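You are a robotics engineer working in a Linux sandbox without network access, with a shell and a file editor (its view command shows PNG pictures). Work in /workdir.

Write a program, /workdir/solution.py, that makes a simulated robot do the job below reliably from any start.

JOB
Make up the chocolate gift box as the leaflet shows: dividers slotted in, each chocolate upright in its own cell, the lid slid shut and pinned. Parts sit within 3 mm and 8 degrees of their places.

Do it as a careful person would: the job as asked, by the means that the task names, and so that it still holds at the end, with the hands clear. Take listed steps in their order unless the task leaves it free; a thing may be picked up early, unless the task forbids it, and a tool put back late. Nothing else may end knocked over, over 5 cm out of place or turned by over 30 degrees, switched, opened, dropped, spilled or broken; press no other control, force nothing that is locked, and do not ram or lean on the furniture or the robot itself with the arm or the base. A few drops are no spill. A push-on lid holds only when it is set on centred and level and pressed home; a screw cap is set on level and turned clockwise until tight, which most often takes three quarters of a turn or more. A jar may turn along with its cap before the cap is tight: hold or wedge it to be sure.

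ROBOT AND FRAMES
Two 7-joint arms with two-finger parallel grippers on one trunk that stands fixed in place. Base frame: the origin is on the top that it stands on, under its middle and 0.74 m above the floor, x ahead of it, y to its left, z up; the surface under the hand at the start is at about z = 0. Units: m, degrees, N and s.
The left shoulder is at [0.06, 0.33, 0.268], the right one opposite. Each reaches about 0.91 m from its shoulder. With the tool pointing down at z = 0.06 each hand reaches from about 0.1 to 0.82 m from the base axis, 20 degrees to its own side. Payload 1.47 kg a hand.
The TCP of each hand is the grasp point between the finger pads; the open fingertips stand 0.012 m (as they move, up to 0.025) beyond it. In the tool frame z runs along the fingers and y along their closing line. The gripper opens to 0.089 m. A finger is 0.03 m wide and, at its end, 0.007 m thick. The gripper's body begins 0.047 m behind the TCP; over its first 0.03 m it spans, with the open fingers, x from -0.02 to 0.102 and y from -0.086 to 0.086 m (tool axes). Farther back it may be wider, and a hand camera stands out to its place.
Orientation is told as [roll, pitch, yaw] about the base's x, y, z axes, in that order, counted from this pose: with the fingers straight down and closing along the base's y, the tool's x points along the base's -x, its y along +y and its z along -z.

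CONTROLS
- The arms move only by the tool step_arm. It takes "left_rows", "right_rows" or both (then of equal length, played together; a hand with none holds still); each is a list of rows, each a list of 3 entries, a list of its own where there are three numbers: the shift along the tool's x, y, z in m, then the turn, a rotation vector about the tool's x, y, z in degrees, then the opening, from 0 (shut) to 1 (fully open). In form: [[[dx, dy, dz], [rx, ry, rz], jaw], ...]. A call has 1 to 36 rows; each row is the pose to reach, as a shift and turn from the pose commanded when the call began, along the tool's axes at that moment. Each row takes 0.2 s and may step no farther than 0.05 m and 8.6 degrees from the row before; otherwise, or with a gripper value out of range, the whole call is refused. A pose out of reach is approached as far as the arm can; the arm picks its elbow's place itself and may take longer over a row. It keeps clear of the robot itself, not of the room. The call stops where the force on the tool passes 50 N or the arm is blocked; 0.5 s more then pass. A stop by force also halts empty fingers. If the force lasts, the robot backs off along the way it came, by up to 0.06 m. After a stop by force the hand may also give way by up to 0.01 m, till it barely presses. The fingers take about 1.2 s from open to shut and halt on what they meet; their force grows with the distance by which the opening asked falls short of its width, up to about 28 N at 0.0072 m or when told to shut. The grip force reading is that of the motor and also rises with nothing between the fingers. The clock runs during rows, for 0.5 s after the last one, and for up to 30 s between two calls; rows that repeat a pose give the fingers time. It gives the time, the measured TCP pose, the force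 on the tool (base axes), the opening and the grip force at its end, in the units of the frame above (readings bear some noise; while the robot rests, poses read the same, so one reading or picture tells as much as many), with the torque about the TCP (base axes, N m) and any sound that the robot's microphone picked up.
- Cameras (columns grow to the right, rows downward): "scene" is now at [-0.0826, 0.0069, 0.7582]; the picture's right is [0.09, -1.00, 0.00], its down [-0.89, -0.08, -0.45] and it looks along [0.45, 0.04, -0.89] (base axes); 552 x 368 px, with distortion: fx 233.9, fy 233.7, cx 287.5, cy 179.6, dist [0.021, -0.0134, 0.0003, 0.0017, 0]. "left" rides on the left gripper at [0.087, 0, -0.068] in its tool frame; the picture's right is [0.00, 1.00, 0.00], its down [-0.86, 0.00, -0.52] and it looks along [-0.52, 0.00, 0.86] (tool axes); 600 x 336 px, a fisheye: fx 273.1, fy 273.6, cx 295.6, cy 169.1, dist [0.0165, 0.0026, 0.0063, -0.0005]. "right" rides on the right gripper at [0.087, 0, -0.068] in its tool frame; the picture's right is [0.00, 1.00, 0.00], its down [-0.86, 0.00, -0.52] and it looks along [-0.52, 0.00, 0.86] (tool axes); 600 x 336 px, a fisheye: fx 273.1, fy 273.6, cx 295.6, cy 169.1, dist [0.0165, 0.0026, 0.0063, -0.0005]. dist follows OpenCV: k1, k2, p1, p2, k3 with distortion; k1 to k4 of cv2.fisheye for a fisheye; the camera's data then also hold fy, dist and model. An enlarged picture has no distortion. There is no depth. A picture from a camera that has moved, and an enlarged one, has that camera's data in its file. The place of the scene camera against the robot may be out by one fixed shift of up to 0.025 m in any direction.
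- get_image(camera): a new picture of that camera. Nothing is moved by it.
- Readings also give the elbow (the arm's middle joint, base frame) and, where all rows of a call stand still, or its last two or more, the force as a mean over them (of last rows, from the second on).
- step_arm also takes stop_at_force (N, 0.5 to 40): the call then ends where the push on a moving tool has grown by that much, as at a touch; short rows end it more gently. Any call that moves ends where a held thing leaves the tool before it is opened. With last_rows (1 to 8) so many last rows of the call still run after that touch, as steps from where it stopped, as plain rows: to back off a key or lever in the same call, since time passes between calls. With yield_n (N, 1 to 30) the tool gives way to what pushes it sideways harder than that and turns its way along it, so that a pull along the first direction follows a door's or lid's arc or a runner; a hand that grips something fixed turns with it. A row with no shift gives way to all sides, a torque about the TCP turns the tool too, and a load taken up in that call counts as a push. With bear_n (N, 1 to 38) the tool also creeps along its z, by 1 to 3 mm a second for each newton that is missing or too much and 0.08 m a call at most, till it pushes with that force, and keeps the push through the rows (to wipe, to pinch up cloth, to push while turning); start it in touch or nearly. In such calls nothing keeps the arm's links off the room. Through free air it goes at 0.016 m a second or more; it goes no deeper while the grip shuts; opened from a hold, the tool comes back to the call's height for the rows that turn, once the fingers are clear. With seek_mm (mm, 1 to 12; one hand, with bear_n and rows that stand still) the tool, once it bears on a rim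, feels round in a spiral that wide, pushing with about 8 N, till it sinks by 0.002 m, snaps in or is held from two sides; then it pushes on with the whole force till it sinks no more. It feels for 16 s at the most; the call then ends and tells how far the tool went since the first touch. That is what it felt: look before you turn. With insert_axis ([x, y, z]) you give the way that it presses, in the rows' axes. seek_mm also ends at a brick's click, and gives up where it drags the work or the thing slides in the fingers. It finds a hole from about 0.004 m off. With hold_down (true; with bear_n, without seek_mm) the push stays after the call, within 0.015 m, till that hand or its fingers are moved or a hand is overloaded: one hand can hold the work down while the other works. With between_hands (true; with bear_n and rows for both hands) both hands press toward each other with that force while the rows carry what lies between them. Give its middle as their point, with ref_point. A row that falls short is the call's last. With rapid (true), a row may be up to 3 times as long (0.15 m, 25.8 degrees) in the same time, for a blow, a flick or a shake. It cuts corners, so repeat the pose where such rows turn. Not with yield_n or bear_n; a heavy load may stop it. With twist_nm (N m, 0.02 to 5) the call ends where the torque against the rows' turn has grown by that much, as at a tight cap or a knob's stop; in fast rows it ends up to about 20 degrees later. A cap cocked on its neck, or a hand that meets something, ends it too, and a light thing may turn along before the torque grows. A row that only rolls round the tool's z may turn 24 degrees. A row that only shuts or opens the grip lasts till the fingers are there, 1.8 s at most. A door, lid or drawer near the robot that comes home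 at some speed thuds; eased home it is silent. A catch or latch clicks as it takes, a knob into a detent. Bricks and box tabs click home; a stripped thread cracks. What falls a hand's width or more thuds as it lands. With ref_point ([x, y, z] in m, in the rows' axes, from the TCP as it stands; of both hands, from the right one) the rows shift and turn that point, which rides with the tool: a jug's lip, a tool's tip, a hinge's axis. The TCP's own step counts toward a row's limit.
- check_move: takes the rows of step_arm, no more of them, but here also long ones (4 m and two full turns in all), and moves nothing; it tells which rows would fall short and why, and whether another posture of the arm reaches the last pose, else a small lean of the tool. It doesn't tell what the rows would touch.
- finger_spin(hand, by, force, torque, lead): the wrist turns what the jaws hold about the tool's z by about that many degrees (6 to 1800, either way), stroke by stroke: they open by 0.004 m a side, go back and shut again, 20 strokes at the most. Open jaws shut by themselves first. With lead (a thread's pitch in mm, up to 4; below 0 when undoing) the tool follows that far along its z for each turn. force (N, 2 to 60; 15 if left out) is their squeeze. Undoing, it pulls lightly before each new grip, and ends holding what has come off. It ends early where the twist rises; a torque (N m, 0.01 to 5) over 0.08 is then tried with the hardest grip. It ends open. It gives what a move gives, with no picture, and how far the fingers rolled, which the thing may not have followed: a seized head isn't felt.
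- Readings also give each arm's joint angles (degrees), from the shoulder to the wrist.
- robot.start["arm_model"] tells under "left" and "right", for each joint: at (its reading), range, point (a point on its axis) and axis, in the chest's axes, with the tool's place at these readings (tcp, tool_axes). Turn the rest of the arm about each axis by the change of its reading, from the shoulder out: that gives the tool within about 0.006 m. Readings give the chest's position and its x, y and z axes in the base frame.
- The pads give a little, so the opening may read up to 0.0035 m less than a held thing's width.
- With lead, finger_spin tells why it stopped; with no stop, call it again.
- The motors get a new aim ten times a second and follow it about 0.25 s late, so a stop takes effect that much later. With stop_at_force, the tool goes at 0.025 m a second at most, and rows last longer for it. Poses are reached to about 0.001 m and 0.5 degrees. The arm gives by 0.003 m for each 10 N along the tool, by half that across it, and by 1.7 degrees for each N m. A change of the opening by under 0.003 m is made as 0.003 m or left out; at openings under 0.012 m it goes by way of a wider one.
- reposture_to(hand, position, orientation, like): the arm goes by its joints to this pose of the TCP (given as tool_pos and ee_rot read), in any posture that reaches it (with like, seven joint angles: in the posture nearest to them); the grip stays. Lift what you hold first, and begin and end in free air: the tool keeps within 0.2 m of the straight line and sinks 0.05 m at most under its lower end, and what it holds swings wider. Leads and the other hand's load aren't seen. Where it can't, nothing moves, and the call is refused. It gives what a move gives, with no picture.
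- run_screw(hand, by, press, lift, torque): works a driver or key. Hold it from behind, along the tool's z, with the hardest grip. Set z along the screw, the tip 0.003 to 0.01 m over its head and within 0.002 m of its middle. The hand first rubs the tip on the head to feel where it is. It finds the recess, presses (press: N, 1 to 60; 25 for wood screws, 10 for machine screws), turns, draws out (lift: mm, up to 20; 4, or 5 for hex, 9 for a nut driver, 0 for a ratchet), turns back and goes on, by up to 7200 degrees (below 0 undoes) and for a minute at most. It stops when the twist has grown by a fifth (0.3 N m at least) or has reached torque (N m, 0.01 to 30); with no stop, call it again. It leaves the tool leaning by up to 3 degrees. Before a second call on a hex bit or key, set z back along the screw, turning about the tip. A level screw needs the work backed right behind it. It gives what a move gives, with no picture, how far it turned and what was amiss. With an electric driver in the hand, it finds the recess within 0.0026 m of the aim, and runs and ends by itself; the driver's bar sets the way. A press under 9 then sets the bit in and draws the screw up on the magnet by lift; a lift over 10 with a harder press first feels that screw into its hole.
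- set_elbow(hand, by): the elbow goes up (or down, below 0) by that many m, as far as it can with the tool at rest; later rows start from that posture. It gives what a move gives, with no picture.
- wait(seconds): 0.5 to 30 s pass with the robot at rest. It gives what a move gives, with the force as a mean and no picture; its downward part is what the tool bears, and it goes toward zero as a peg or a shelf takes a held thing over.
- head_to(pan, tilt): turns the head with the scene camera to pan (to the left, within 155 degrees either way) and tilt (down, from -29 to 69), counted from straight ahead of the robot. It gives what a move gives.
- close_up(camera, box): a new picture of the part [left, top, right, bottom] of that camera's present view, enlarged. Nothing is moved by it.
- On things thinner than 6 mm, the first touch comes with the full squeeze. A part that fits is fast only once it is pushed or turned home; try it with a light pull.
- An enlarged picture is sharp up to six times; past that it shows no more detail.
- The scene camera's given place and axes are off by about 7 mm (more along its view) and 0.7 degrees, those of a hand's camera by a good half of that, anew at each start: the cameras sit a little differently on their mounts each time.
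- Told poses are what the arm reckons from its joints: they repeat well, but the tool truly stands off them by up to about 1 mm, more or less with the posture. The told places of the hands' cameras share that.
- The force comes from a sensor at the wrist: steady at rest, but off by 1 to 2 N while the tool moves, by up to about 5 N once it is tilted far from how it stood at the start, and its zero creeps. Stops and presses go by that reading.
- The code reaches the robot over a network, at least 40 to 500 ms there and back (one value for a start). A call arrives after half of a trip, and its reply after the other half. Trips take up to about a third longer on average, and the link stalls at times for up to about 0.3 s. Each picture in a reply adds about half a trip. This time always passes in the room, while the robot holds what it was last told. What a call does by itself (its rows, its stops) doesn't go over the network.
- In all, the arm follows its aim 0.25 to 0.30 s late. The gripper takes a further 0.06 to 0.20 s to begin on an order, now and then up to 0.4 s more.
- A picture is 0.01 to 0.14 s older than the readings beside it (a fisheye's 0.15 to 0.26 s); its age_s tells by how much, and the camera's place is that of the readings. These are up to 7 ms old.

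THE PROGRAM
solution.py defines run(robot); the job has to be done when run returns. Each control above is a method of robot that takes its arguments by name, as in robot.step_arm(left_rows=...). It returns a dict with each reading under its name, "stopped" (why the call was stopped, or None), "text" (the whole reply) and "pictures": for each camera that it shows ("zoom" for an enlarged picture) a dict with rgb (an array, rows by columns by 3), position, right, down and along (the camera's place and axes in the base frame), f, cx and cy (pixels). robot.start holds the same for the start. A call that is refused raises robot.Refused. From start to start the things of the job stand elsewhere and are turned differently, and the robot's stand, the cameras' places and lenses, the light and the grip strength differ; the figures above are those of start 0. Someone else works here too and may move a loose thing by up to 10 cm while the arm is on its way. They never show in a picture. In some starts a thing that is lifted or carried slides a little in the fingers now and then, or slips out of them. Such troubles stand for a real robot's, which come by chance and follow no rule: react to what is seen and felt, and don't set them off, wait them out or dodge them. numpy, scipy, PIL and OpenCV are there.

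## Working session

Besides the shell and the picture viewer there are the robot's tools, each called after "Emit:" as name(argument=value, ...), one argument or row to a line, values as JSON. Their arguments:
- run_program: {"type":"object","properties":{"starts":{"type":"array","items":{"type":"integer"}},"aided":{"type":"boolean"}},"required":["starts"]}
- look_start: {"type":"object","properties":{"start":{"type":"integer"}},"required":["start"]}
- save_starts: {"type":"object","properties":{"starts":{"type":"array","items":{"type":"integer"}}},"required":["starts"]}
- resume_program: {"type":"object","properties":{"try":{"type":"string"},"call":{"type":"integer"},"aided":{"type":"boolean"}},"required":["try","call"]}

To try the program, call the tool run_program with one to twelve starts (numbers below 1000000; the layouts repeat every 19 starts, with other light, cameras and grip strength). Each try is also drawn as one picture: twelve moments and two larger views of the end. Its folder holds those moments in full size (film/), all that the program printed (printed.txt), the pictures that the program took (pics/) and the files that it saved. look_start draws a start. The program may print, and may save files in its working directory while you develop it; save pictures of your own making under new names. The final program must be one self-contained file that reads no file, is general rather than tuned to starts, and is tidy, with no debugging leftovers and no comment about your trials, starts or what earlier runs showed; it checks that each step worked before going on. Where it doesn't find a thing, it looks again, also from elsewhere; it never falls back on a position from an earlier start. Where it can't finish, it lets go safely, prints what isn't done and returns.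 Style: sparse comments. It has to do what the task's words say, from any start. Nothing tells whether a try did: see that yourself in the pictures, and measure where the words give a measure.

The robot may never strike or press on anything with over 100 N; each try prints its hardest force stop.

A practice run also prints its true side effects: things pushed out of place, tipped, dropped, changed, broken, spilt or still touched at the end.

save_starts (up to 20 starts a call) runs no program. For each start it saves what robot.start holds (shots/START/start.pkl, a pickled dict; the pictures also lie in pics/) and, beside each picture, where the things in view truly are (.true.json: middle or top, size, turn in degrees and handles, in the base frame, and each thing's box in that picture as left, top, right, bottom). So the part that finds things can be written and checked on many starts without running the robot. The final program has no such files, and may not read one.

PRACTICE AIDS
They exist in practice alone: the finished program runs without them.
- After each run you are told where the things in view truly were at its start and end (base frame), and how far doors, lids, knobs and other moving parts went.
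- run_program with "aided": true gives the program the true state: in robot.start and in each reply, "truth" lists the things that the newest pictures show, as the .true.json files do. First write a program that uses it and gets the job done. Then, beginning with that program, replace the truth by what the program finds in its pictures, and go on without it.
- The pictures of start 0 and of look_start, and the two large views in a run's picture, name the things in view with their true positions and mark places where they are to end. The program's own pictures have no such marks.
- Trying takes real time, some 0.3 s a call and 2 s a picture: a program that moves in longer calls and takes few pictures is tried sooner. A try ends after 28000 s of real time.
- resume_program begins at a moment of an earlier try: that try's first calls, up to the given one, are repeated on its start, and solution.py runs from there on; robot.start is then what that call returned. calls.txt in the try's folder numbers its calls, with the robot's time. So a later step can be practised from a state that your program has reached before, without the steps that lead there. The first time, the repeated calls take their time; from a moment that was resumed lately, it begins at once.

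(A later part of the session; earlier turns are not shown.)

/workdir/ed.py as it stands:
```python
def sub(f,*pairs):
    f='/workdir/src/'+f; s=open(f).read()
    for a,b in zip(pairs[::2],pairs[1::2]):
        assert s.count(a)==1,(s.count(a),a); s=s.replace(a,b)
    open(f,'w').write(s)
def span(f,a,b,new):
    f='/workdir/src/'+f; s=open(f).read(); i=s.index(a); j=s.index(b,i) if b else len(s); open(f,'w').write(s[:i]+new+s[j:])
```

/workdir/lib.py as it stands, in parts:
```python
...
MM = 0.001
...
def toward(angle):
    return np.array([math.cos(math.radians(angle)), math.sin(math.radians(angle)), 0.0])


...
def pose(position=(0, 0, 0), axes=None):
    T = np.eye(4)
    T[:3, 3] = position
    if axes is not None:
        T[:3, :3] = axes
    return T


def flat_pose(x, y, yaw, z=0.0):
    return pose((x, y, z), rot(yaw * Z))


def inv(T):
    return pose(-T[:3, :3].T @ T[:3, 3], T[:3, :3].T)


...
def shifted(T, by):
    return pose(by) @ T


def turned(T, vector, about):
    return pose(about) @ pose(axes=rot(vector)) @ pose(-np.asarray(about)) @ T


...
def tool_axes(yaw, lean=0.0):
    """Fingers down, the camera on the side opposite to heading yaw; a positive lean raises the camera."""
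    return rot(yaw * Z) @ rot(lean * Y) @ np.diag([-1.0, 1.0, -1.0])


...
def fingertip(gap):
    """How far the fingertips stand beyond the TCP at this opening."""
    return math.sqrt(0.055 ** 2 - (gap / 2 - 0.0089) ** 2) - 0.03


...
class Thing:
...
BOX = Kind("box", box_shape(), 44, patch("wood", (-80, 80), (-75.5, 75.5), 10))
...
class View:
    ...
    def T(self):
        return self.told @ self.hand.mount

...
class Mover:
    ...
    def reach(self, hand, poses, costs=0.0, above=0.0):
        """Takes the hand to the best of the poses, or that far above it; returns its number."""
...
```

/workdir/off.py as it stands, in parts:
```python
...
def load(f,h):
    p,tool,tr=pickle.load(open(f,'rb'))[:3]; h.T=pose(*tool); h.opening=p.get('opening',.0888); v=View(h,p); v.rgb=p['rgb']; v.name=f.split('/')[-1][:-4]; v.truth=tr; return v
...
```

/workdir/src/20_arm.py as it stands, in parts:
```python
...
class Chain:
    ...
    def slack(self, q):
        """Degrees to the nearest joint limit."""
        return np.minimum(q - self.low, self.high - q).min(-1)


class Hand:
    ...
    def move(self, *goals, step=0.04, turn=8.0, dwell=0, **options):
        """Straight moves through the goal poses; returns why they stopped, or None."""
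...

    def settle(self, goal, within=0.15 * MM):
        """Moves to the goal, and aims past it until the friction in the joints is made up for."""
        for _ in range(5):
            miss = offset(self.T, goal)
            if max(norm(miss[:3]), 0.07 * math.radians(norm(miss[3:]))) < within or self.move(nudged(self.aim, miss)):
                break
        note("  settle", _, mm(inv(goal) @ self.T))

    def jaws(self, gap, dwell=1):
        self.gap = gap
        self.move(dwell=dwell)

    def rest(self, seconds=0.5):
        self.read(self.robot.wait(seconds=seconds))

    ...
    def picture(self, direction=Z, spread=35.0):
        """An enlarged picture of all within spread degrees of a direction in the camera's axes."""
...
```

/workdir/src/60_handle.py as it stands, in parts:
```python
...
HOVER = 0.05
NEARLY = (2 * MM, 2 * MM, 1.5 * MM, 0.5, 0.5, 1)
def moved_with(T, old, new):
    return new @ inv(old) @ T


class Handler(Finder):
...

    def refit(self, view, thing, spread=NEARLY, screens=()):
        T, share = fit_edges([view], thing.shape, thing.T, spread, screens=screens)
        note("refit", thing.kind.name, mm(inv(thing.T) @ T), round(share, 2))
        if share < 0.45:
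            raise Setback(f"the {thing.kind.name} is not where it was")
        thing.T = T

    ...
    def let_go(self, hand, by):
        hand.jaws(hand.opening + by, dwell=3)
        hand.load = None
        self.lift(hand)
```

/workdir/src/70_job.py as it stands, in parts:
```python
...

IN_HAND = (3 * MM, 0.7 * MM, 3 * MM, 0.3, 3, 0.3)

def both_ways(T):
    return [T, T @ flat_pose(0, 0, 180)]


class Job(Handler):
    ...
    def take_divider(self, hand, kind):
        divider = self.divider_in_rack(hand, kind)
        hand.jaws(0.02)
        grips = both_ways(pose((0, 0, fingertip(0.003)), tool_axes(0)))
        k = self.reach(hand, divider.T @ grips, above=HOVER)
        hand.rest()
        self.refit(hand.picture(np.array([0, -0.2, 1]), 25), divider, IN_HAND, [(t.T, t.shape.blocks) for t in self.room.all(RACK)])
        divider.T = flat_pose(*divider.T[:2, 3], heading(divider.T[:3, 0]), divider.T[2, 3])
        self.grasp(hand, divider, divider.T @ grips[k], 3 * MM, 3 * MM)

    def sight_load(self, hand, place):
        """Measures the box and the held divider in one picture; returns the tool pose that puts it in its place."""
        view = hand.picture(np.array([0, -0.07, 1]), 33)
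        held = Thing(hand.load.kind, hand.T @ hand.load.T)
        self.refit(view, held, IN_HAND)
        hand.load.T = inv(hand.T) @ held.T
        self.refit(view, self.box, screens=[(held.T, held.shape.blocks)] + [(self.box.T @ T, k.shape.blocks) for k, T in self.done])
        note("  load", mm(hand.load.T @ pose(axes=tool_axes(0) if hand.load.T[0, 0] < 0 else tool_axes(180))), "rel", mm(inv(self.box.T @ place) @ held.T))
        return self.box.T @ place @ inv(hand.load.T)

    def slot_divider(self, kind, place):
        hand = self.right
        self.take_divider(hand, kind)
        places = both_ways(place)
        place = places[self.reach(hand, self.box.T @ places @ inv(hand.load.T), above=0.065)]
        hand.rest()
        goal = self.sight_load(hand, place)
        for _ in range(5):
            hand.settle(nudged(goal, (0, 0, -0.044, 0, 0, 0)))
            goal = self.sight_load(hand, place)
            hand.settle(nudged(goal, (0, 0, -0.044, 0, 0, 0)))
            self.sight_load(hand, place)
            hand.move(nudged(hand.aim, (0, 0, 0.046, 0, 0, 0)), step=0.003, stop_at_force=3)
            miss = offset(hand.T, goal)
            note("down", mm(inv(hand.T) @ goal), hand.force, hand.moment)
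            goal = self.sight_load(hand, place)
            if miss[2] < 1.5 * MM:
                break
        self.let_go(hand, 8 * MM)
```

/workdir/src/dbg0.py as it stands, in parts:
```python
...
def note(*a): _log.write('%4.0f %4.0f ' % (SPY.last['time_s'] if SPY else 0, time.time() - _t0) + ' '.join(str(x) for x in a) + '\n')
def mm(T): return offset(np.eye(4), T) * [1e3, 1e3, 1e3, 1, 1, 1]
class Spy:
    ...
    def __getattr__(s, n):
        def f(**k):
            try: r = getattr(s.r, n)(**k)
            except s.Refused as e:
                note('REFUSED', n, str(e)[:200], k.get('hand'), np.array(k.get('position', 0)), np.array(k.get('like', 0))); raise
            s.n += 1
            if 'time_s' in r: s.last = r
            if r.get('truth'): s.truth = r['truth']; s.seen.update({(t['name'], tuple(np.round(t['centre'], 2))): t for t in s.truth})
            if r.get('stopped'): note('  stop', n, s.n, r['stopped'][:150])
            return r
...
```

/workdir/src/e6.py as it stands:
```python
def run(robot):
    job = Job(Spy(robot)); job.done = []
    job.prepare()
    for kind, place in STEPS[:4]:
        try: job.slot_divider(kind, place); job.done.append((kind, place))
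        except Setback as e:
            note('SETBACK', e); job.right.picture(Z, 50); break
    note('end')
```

```bash
cd /workdir
python3 - <<'E'
from ed import *
span('20_arm.py','    def settle','    def jaws','')
sub('20_arm.py','''        """Degrees to the nearest joint limit."""
        return np.minimum(q - self.low, self.high - q).min(-1)''','''        """Degrees to the nearest joint limit; the elbow may fold nearly all the way."""
        return np.minimum(q - self.low, (self.high - q) * (1, 1, 1, 4, 1, 1, 1)).min(-1)''')
span('70_job.py','        grips = both_ways','        hand.rest()','''        leans = np.repeat([0, 10, -10, 20, -20], 2)
        grips = [flat_pose(0, 0, 180 * k, 0.012 * abs(math.sin(math.radians(lean)))) @ pose(axes=tool_axes(0, lean))
                 @ pose(-fingertip(3 * MM) * Z) for k, lean in enumerate(leans)]
        k = self.reach(hand, divider.T @ grips, abs(leans) / 3, HOVER)
''')
sub('70_job.py','IN_HAND = (3 * MM, 0.7 * MM, 3 * MM, 0.3, 3, 0.3)','IN_HAND = (2 * MM, 0.7 * MM, 0.1 * MM, 0.3, 0.05, 0.3)')
span('70_job.py','    def sight_load',None,'''    def sight_load(self, hand, place):
        """Measures the box and the held divider in one picture; returns the tool pose that puts it in its place."""
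        view = hand.picture(np.array([0, -0.07, 1]), 33)
        held = Thing(hand.load.kind, hand.T @ hand.load.T)
        self.refit(view, held, IN_HAND, [(self.box.T, BOX.shape.blocks)], 1.5 * MM)
        self.refit(view, self.box, screens=[(held.T, held.shape.blocks)] + [(self.box.T @ T, k.shape.blocks) for k, T in self.done])
        note("  load", mm(inv(hand.T @ hand.load.T) @ held.T)[[0, 1, 5]], "rel", mm(inv(self.box.T @ place) @ held.T))
        return moved_with(hand.T, held.T, self.box.T @ place)

    def slot_divider(self, kind, place):
        hand = self.right
        self.take_divider(hand, kind)
        places = both_ways(place)
        place = places[self.reach(hand, self.box.T @ places @ inv(hand.load.T), above=0.065)]
        hand.rest()
        hand.move(shifted(self.sight_load(hand, place), 0.043 * Z), step=0.01)
        goal = self.sight_load(hand, place)
        for k in range(14):
            left = hand.T[2, 3] - goal[2, 3]
            if k % 2:
                here = hand.T
                hand.move(*[turned(shifted(here, 0.8 * MM * toward(a) - MM * Z), 0.3 * math.sin(a / 35) * Z, here[:3, 3]) for a in range(0, 720, 45)], here)
                goal = shifted(here, -left * Z)
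            else:
                left += 2 * MM * (k > 0)
                hand.move(shifted(goal, left * Z))
            heights = np.r_[np.arange(left, min(left - 4 * MM, 0.029), -MM), np.arange(min(left - 4 * MM, 0.029), -4 * MM, -1.5 * MM)]
            hand.move(*[shifted(goal, h * Z) for h in heights], stop_at_force=2)
            note("down", k, "wiggle" if k % 2 else "plain")
            goal = self.sight_load(hand, place)
            if hand.T[2, 3] - goal[2, 3] < 2 * MM:
                break
        self.let_go(hand, 8 * MM)
''')
sub('60_handle.py','spread=NEARLY, screens=()):','spread=NEARLY, screens=(), reach=3 * MM):','spread, screens=screens)','spread, reach, screens)')
sub('dbg0.py',"r['stopped'][:150]","r['stopped'].split(';')[0][:110].replace('the force on the tool changed by as much as was asked', 'touch')")
E
./build.sh src/dbg0.py src/e6.py
```

```text
1326 solution.py
```

Emit:
run_program(
  starts=[23,35,0],
  aided=true,
)

```text
start 23: the program ran to its end; ended at 147 s after 79 calls; force stops 0; side effects: none; picture: runs/014_start23/film.png
truly, at the start (base frame, m): wooden chocolate box middle [0.185, -0.104, 0.023], turned -88.0 degrees; long divider middle [0.116, -0.513, 0.019], turned -103.0 degrees; long divider middle [0.157, -0.522, 0.019], turned -103.0 degrees; short divider middle [0.198, -0.532, 0.019], turned -103.0 degrees; short divider middle [0.239, -0.541, 0.019], turned -103.0 degrees; moss chocolate middle [0.257, 0.198, 0.013], turned 136.0 degrees; toadstool chocolate middle [0.06, -0.08, 0.014], turned -132.0 degrees; stump chocolate middle [0.305, -0.023, 0.012], turned -11.0 degrees; snowdrop chocolate middle [0.32, 0.05, 0.011], turned -46.0 degrees; acorn chocolate middle [0.077, 0.046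, 0.013], turned -85.0 degrees; moss chocolate middle [0.206, 0.153, 0.025], turned 111.0 degrees; toadstool chocolate middle [0.082, 0.095, 0.013], turned -83.0 degrees; stump chocolate middle [0.116, 0.237, 0.012], turned 151.0 degrees; snowdrop chocolate middle [0.068, -0.204, 0.014], turned 30.0 degrees; sliding lid middle [0.228, -0.306, 0.009], turned -89.0 degrees; toadstool lock pin middle [0.016, 0.189, 0.006], turned -143.0 degrees
truly, at the end (base frame, m): wooden chocolate box middle [0.185, -0.104, 0.023], turned -88.0 degrees; long divider middle [0.116, -0.513, 0.019], turned -102.0 degrees; long divider middle [0.157, -0.522, 0.019], turned -103.0 degrees; short divider middle [0.198, -0.532, 0.019], turned -103.0 degrees; short divider middle [0.239, -0.541, 0.019], turned -103.0 degrees; moss chocolate middle [0.257, 0.198, 0.013], turned 136.0 degrees; toadstool chocolate middle [0.06, -0.08, 0.014], turned -132.0 degrees; stump chocolate middle [0.305, -0.023, 0.012], turned -11.0 degrees; snowdrop chocolate middle [0.32, 0.05, 0.011], turned -46.0 degrees; acorn chocolate middle [0.077, 0.046, 0.013], turned -85.0 degrees; moss chocolate middle [0.206, 0.153, 0.025], turned 111.0 degrees; toadstool chocolate middle [0.082, 0.095, 0.013], turned -83.0 degrees; stump chocolate middle [0.116, 0.237, 0.012], turned 151.0 degrees; snowdrop chocolate middle [0.068, -0.204, 0.014], turned 30.0 degrees; sliding lid middle [0.228, -0.306, 0.009], turned -89.0 degrees; toadstool lock pin middle [0.016, 0.189, 0.006], turned -143.0 degrees

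start 35: the program ran to its end; ended at 353 s after 222 calls; force stops 0; side effects: none; picture: runs/014_start35/film.png
truly, at the start (base frame, m): wooden chocolate box middle [0.345, -0.033, 0.023], turned -87.0 degrees; long divider middle [0.242, -0.447, 0.019], turned -79.0 degrees; long divider middle [0.283, -0.439, 0.019], turned -79.0 degrees; short divider middle [0.324, -0.432, 0.019], turned -79.0 degrees; short divider middle [0.366, -0.424, 0.019], turned -79.0 degrees; moss chocolate middle [0.463, 0.121, 0.013], turned 37.0 degrees; toadstool chocolate middle [0.172, 0.201, 0.014], turned 157.0 degrees; stump chocolate middle [0.427, 0.316, 0.012], turned -62.0 degrees; snowdrop chocolate middle [0.255, 0.07, 0.011], turned 169.0 degrees; acorn chocolate middle [0.463, -0.11, 0.015], turned -71.0 degrees; moss chocolate middle [0.21, 0.03, 0.013], turned 119.0 degrees; toadstool chocolate middle [0.232, 0.308, 0.013], turned -123.0 degrees; stump chocolate middle [0.5, 0.259, 0.012], turned -68.0 degrees; snowdrop chocolate middle [0.392, 0.213, 0.011], turned 48.0 degrees; sliding lid middle [0.271, -0.234, 0.009], turned -89.0 degrees; toadstool lock pin middle [0.246, 0.347, 0.006], turned 42.0 degrees
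truly, at the end (base frame, m): wooden chocolate box middle [0.344, -0.031, 0.023], turned -88.0 degrees; long divider middle [0.366, -0.03, 0.015], turned 92.0 degrees; long divider middle [0.322, -0.032, 0.015], turned 92.0 degrees; short divider middle [0.345, -0.055, 0.015], turned 2.0 degrees; short divider middle [0.343, -0.008, 0.015], turned 2.0 degrees; moss chocolate middle [0.463, 0.121, 0.013], turned 37.0 degrees; toadstool chocolate middle [0.172, 0.201, 0.014], turned 157.0 degrees; stump chocolate middle [0.427, 0.316, 0.012], turned -62.0 degrees; snowdrop chocolate middle [0.255, 0.07, 0.011], turned 169.0 degrees; acorn chocolate middle [0.463, -0.11, 0.015], turned -71.0 degrees; moss chocolate middle [0.21, 0.03, 0.013], turned 119.0 degrees; toadstool chocolate middle [0.232, 0.308, 0.013], turned -123.0 degrees; stump chocolate middle [0.5, 0.259, 0.012], turned -68.0 degrees; snowdrop chocolate middle [0.392, 0.213, 0.011], turned 48.0 degrees; sliding lid middle [0.271, -0.234, 0.009], turned -89.0 degrees; toadstool lock pin middle [0.246, 0.347, 0.006], turned 42.0 degrees

start 0: the program ran to its end; ended at 290 s after 159 calls; force stops 0; side effects: none; picture: runs/014_start0/film.png
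truly, at the start (base frame, m): wooden chocolate box middle [0.369, 0.066, 0.023], turned -88.0 degrees; long divider middle [0.277, -0.309, 0.019], turned -112.0 degrees; long divider middle [0.315, -0.325, 0.019], turned -112.0 degrees; short divider middle [0.354, -0.341, 0.019], turned -112.0 degrees; short divider middle [0.393, -0.357, 0.019], turned -112.0 degrees; moss chocolate middle [0.476, 0.228, 0.013], turned -78.0 degrees; toadstool chocolate middle [0.429, 0.286, 0.026], turned -76.0 degrees; stump chocolate middle [0.292, 0.454, 0.012], turned 117.0 degrees; snowdrop chocolate middle [0.225, 0.079, 0.014], turned -142.0 degrees; acorn chocolate middle [0.408, 0.434, 0.015], turned 129.0 degrees; moss chocolate middle [0.368, 0.498, 0.013], turned -100.0 degrees; toadstool chocolate middle [0.257, 0.186, 0.014], turned -157.0 degrees; stump chocolate middle [0.185, 0.134, 0.012], turned -9.0 degrees; snowdrop chocolate middle [0.212, -0.068, 0.014], turned 24.0 degrees; sliding lid middle [0.338, -0.13, 0.009], turned -96.0 degrees; toadstool lock pin middle [0.114, 0.201, 0.006], turned 9.0 degrees
truly, at the end (base frame, m): wooden chocolate box middle [0.369, 0.066, 0.023], turned -88.0 degrees; long divider middle [0.392, 0.067, 0.015], turned -88.0 degrees; long divider middle [0.347, 0.065, 0.015], turned -88.0 degrees; short divider middle [0.37, 0.042, 0.015], turned 2.0 degrees; short divider middle [0.369, 0.089, 0.015], turned 2.0 degrees; moss chocolate middle [0.476, 0.228, 0.013], turned -78.0 degrees; toadstool chocolate middle [0.429, 0.286, 0.026], turned -76.0 degrees; stump chocolate middle [0.292, 0.454, 0.012], turned 117.0 degrees; snowdrop chocolate middle [0.225, 0.079, 0.014], turned -142.0 degrees; acorn chocolate middle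 [0.408, 0.434, 0.015], turned 129.0 degrees; moss chocolate middle [0.368, 0.498, 0.013], turned -100.0 degrees; toadstool chocolate middle [0.257, 0.186, 0.014], turned -157.0 degrees; stump chocolate middle [0.185, 0.134, 0.012], turned -9.0 degrees; snowdrop chocolate middle [0.212, -0.068, 0.014], turned 24.0 degrees; sliding lid middle [0.338, -0.13, 0.009], turned -96.0 degrees; toadstool lock pin middle [0.114, 0.201, 0.006], turned 9.0 degrees
```

```bash
cd /workdir && for s in 23 35 0; do echo == $s; grep -E "grasp|down|load|SETB|REFU" runs/014_start$s/log.txt | cut -c10-130 | tr -s ' ' | sed -z 's/\(plain\|wiggle\)\n/\1/g'; done
```

```text
== 23
 grasp long divider 0.0032 25.2 [-0.3 -0.3 0.3]
 SETBACK the right hand was stopped as it rose
== 35
 grasp long divider 0.0029 25.1 [0. 0.1 0.3]
 load [ 0.05 0.2 -0.58] rel [ 0.33 -0.7 65.08 0.06 0.22 -0.57]
 load [ 0.12 0.3 -0.56] rel [ 0. -0.25 43.31 0.03 0.14 -0.05]
 down 0 plain load [-1.6 0.15 -0.48] rel [-1.9 0.03 40.32 -0.1 0.14 0.04]
 down 1 wiggle load [-1.81 0.08 -0.52] rel [-1.51 -0.27 31.7 -0.02 0.05 -0.28]
 down 2 plain load [ 0.2 0.19 -0.64] rel [ 2.26 -0.27 31.11 0.02 0.04 0.15]
 down 3 wiggle load [ 0.29 0.51 -0.22] rel [ 1.57 0.31 0.81 -0.73 -0.14 0.65]
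 grasp long divider 0.0029 24.9 [ 0. -0.3 0.2]
 load [ 0.29 0.19 -0.69] rel [-0.28 0.77 64.33 0.47 0.1 -0.54]
 load [ 0.39 0.06 -0.64] rel [ 0.33 -0.19 42.96 0.24 -0.13 0.03]
 down 0 plain load [ 0.51 0.03 -0.56] rel [ 0.11 0.16 40.4 0.38 0.03 0.11]
 down 1 wiggle load [ 0.55 0.15 -0.66] rel [ 0.11 0.31 40.5 -0. 0.02 0.01]
 down 2 plain load [ 0.74 0.17 -0.66] rel [-0.19 0.24 40.66 -0.08 0.04 0.01]
 down 3 wiggle load [ 0.84 0.02 -0.56] rel [-0.03 -0.16 40.09 0.23 0.04 -0.08]
 down 4 plain load [ 0.88 0.08 -0.6 ] rel [ 0.01 -0.32 40.19 0.18 -0.06 -0.13]
 down 5 wiggle load [ 0.63 0.16 -0.59] rel [-0.33 -0.45 39.97 -0.02 0.14 0.31]
 down 6 plain load [-0.51 0.12 -0.62] rel [-1.23 0.02 40.14 -0.08 0.13 -0.24]
 down 7 wiggle load [ 0.79 0.13 -0.58] rel [ 0.25 0.28 40.47 -0.18 -0.29 -0.27]
 down 8 plain load [ 0.59 0.01 -0.59] rel [ 0.42 -0.28 40.13 0.26 0.11 0.22]
 down 9 wiggle load [ 0.86 0.06 -0.62] rel [ 0.35 -0.3 39.76 -0.04 0.11 0.09]
 down 10 plain load [-0.31 0.13 -0.64] rel [-1.04 -0.15 39.92 -0.1 0.14 0.03]
 down 11 wiggle load [-0.46 0.1 -0.57] rel [-1.59 0.18 39.68 0.08 0.23 -0.17]
 down 12 plain load [ 1.05 0.24 -0.68] rel [ 1.49 -0.19 39.82 0.14 -0.18 0.15]
 down 13 wiggle load [ 0.51 0.3 -0.71] rel [ 2.56 -0.23 38.98 0.06 -0.29 0.48]
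 grasp short divider 0.0029 25.1 [ 0.3 -0.6 0.2]
 load [-0.59 -0.17 -0.38] rel [-1.39 -0.42 64.63 -0.15 -0.03 -0.41]
 load [-0.66 -0.32 -0.46] rel [-0.1 -0.13 43.03 -0.05 -0.05 0.02]
 down 0 plain load [-0.82 -0.2 -0.42] rel [ 0.33 -0.42 30.94 -0.09 -0.14 0.06]
 down 1 wiggle load [-0.8 -0.13 -0.56] rel [ 0.38 -0.23 29.64 -0.01 0.01 0.1 ]
 down 2 plain load [-0.73 -0.11 -0.57] rel [ 0.12 -0.41 30.85 -0.05 -0.02 0.07]
 down 3 wiggle load [ 0.03 -0.21 -0.07] rel [ 0.71 0.44 -0.99 -0.1 -0.01 1.04]
 grasp short divider 0.0029 24.8 [ 0.1 -0.5 0.1]
 load [-0.94 -0.25 -0.4 ] rel [-1.06 0.13 64.48 -0. -0.12 -0.33]
 load [-1.23 -0.22 -0.49] rel [ 0.46 0.01 43.31 0.09 -0.18 -0.02]
 down 0 plain load [ 0.02 -0.31 -0.53] rel [ 0.74 -0.69 31.86 0.02 -0.14 0.02]
 down 1 wiggle load [-1.16 -0.23 -0.5 ] rel [-0.18 -0.44 32.07 0.11 0.16 -0.07]
 down 2 plain load [-1.23 -0.42 -0.47] rel [-0.02 -0.59 31.62 -0.28 -0.28 -0.01]
 down 3 wiggle load [ 0.05 0.13 -0.07] rel [ 0.85 0.19 -0.26 -0.26 -0.16 0.8 ]
== 0
 grasp long divider 0.0027 24.9 [0.2 0. 0.4]
 load [-0.01 0.61 0.17] rel [-0.18 0.73 64.59 0.09 0.05 0.12]
 load [0.34 0.49 0.11] rel [ 0.71 -0.01 43.64 0.06 0.09 0.06]
 down 0 plain load [0.48 0.33 0.04] rel [ 0.89 -0.23 -0.28 0. 0.1 0.04]
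 grasp long divider 0.0027 24.4 [0.2 0.1 0.2]
 load [0.29 0.48 0.11] rel [-0.75 0.29 64.83 0.28 0.17 -0. ]
 load [0.07 0.34 0.04] rel [-0.91 -0.13 43. 0.07 -0.01 -0.04]
 down 0 plain load [-0.09 0.51 0.09] rel [-0.38 -0.53 31.07 -0.16 -0.35 -0.05]
 down 1 wiggle load [0.35 0.64 0.1 ] rel [ 0.76 -0.35 30.04 -0.2 -0.24 0.09]
 down 2 plain load [0.08 0.54 0.06] rel [ 0.18 0.5 -0.42 0.24 0.25 -0.14]
 grasp short divider 0.0027 24.5 [0. 0. 0.4]
 load [ 0.65 -0.28 -0.02] rel [ 0.6 -0.53 64.99 0.17 0.03 -0.09]
 load [0.98 0.13 0.03] rel [ 0.19 -0. 43.62 0.23 -0.01 -0.02]
 down 0 plain load [ 0. -0.09 0.02] rel [-0.69 -0.27 0.17 0.2 -0.05 -0.01]
 grasp short divider 0.0027 25.2 [-0.3 -0.2 0.6]
 load [ 0.23 -0.06 0.02] rel [-0.61 0.05 65.72 -0.08 0. -0.05]
 load [-0.04 -0.27 0. ] rel [ 0.01 -0.66 43.33 -0.09 0.11 -0.1 ]
 down 0 plain load [ 0. -0.03 0.03] rel [ 0.02 -0.12 -0.35 -0.09 -0.02 -0.04]
```

```bash
cd /workdir && ls src && wc -l src/* && cat build.sh ed.py
```

```text
10_head.py
15_shapes.py
17_things.py
20_arm.py
30_vision.py
35_round.py
40_plan.py
50_find.py
60_handle.py
70_job.py
base0.py
dbg0.py
e1.py
e2.py
e3.py
e4.py
e5.py
e6.py
e7.py
  115 src/10_head.py
  134 src/15_shapes.py
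   90 src/17_things.py
  163 src/20_arm.py
  189 src/30_vision.py
   86 src/35_round.py
  181 src/40_plan.py
  180 src/50_find.py
   47 src/60_handle.py
   80 src/70_job.py
   30 src/base0.py
   31 src/dbg0.py
   27 src/e1.py
   39 src/e2.py
   32 src/e3.py
   17 src/e4.py
   27 src/e5.py
    8 src/e6.py
   13 src/e7.py
 1489 total
#!/bin/bash
# build.sh [exp.py ...]: concatenates the parts (and experiment overrides) into solution.py
cd /workdir; : > solution.py; first=1
for f in src/[0-9][0-9]_*.py "$@"; do [ $first = 1 ] || printf '\n\n' >> solution.py; first=0; cat $f >> solution.py; done
python3 -m py_compile solution.py && wc -l solution.py
cat src/[0-9][0-9]_*.py > lib.py
def sub(f,*pairs):
    f='/workdir/src/'+f; s=open(f).read()
    for a,b in zip(pairs[::2],pairs[1::2]):
        assert s.count(a)==1,(s.count(a),a); s=s.replace(a,b)
    open(f,'w').write(s)
def span(f,a,b,new):
    f='/workdir/src/'+f; s=open(f).read(); i=s.index(a); j=s.index(b,i) if b else len(s); open(f,'w').write(s[:i]+new+s[j:])
```

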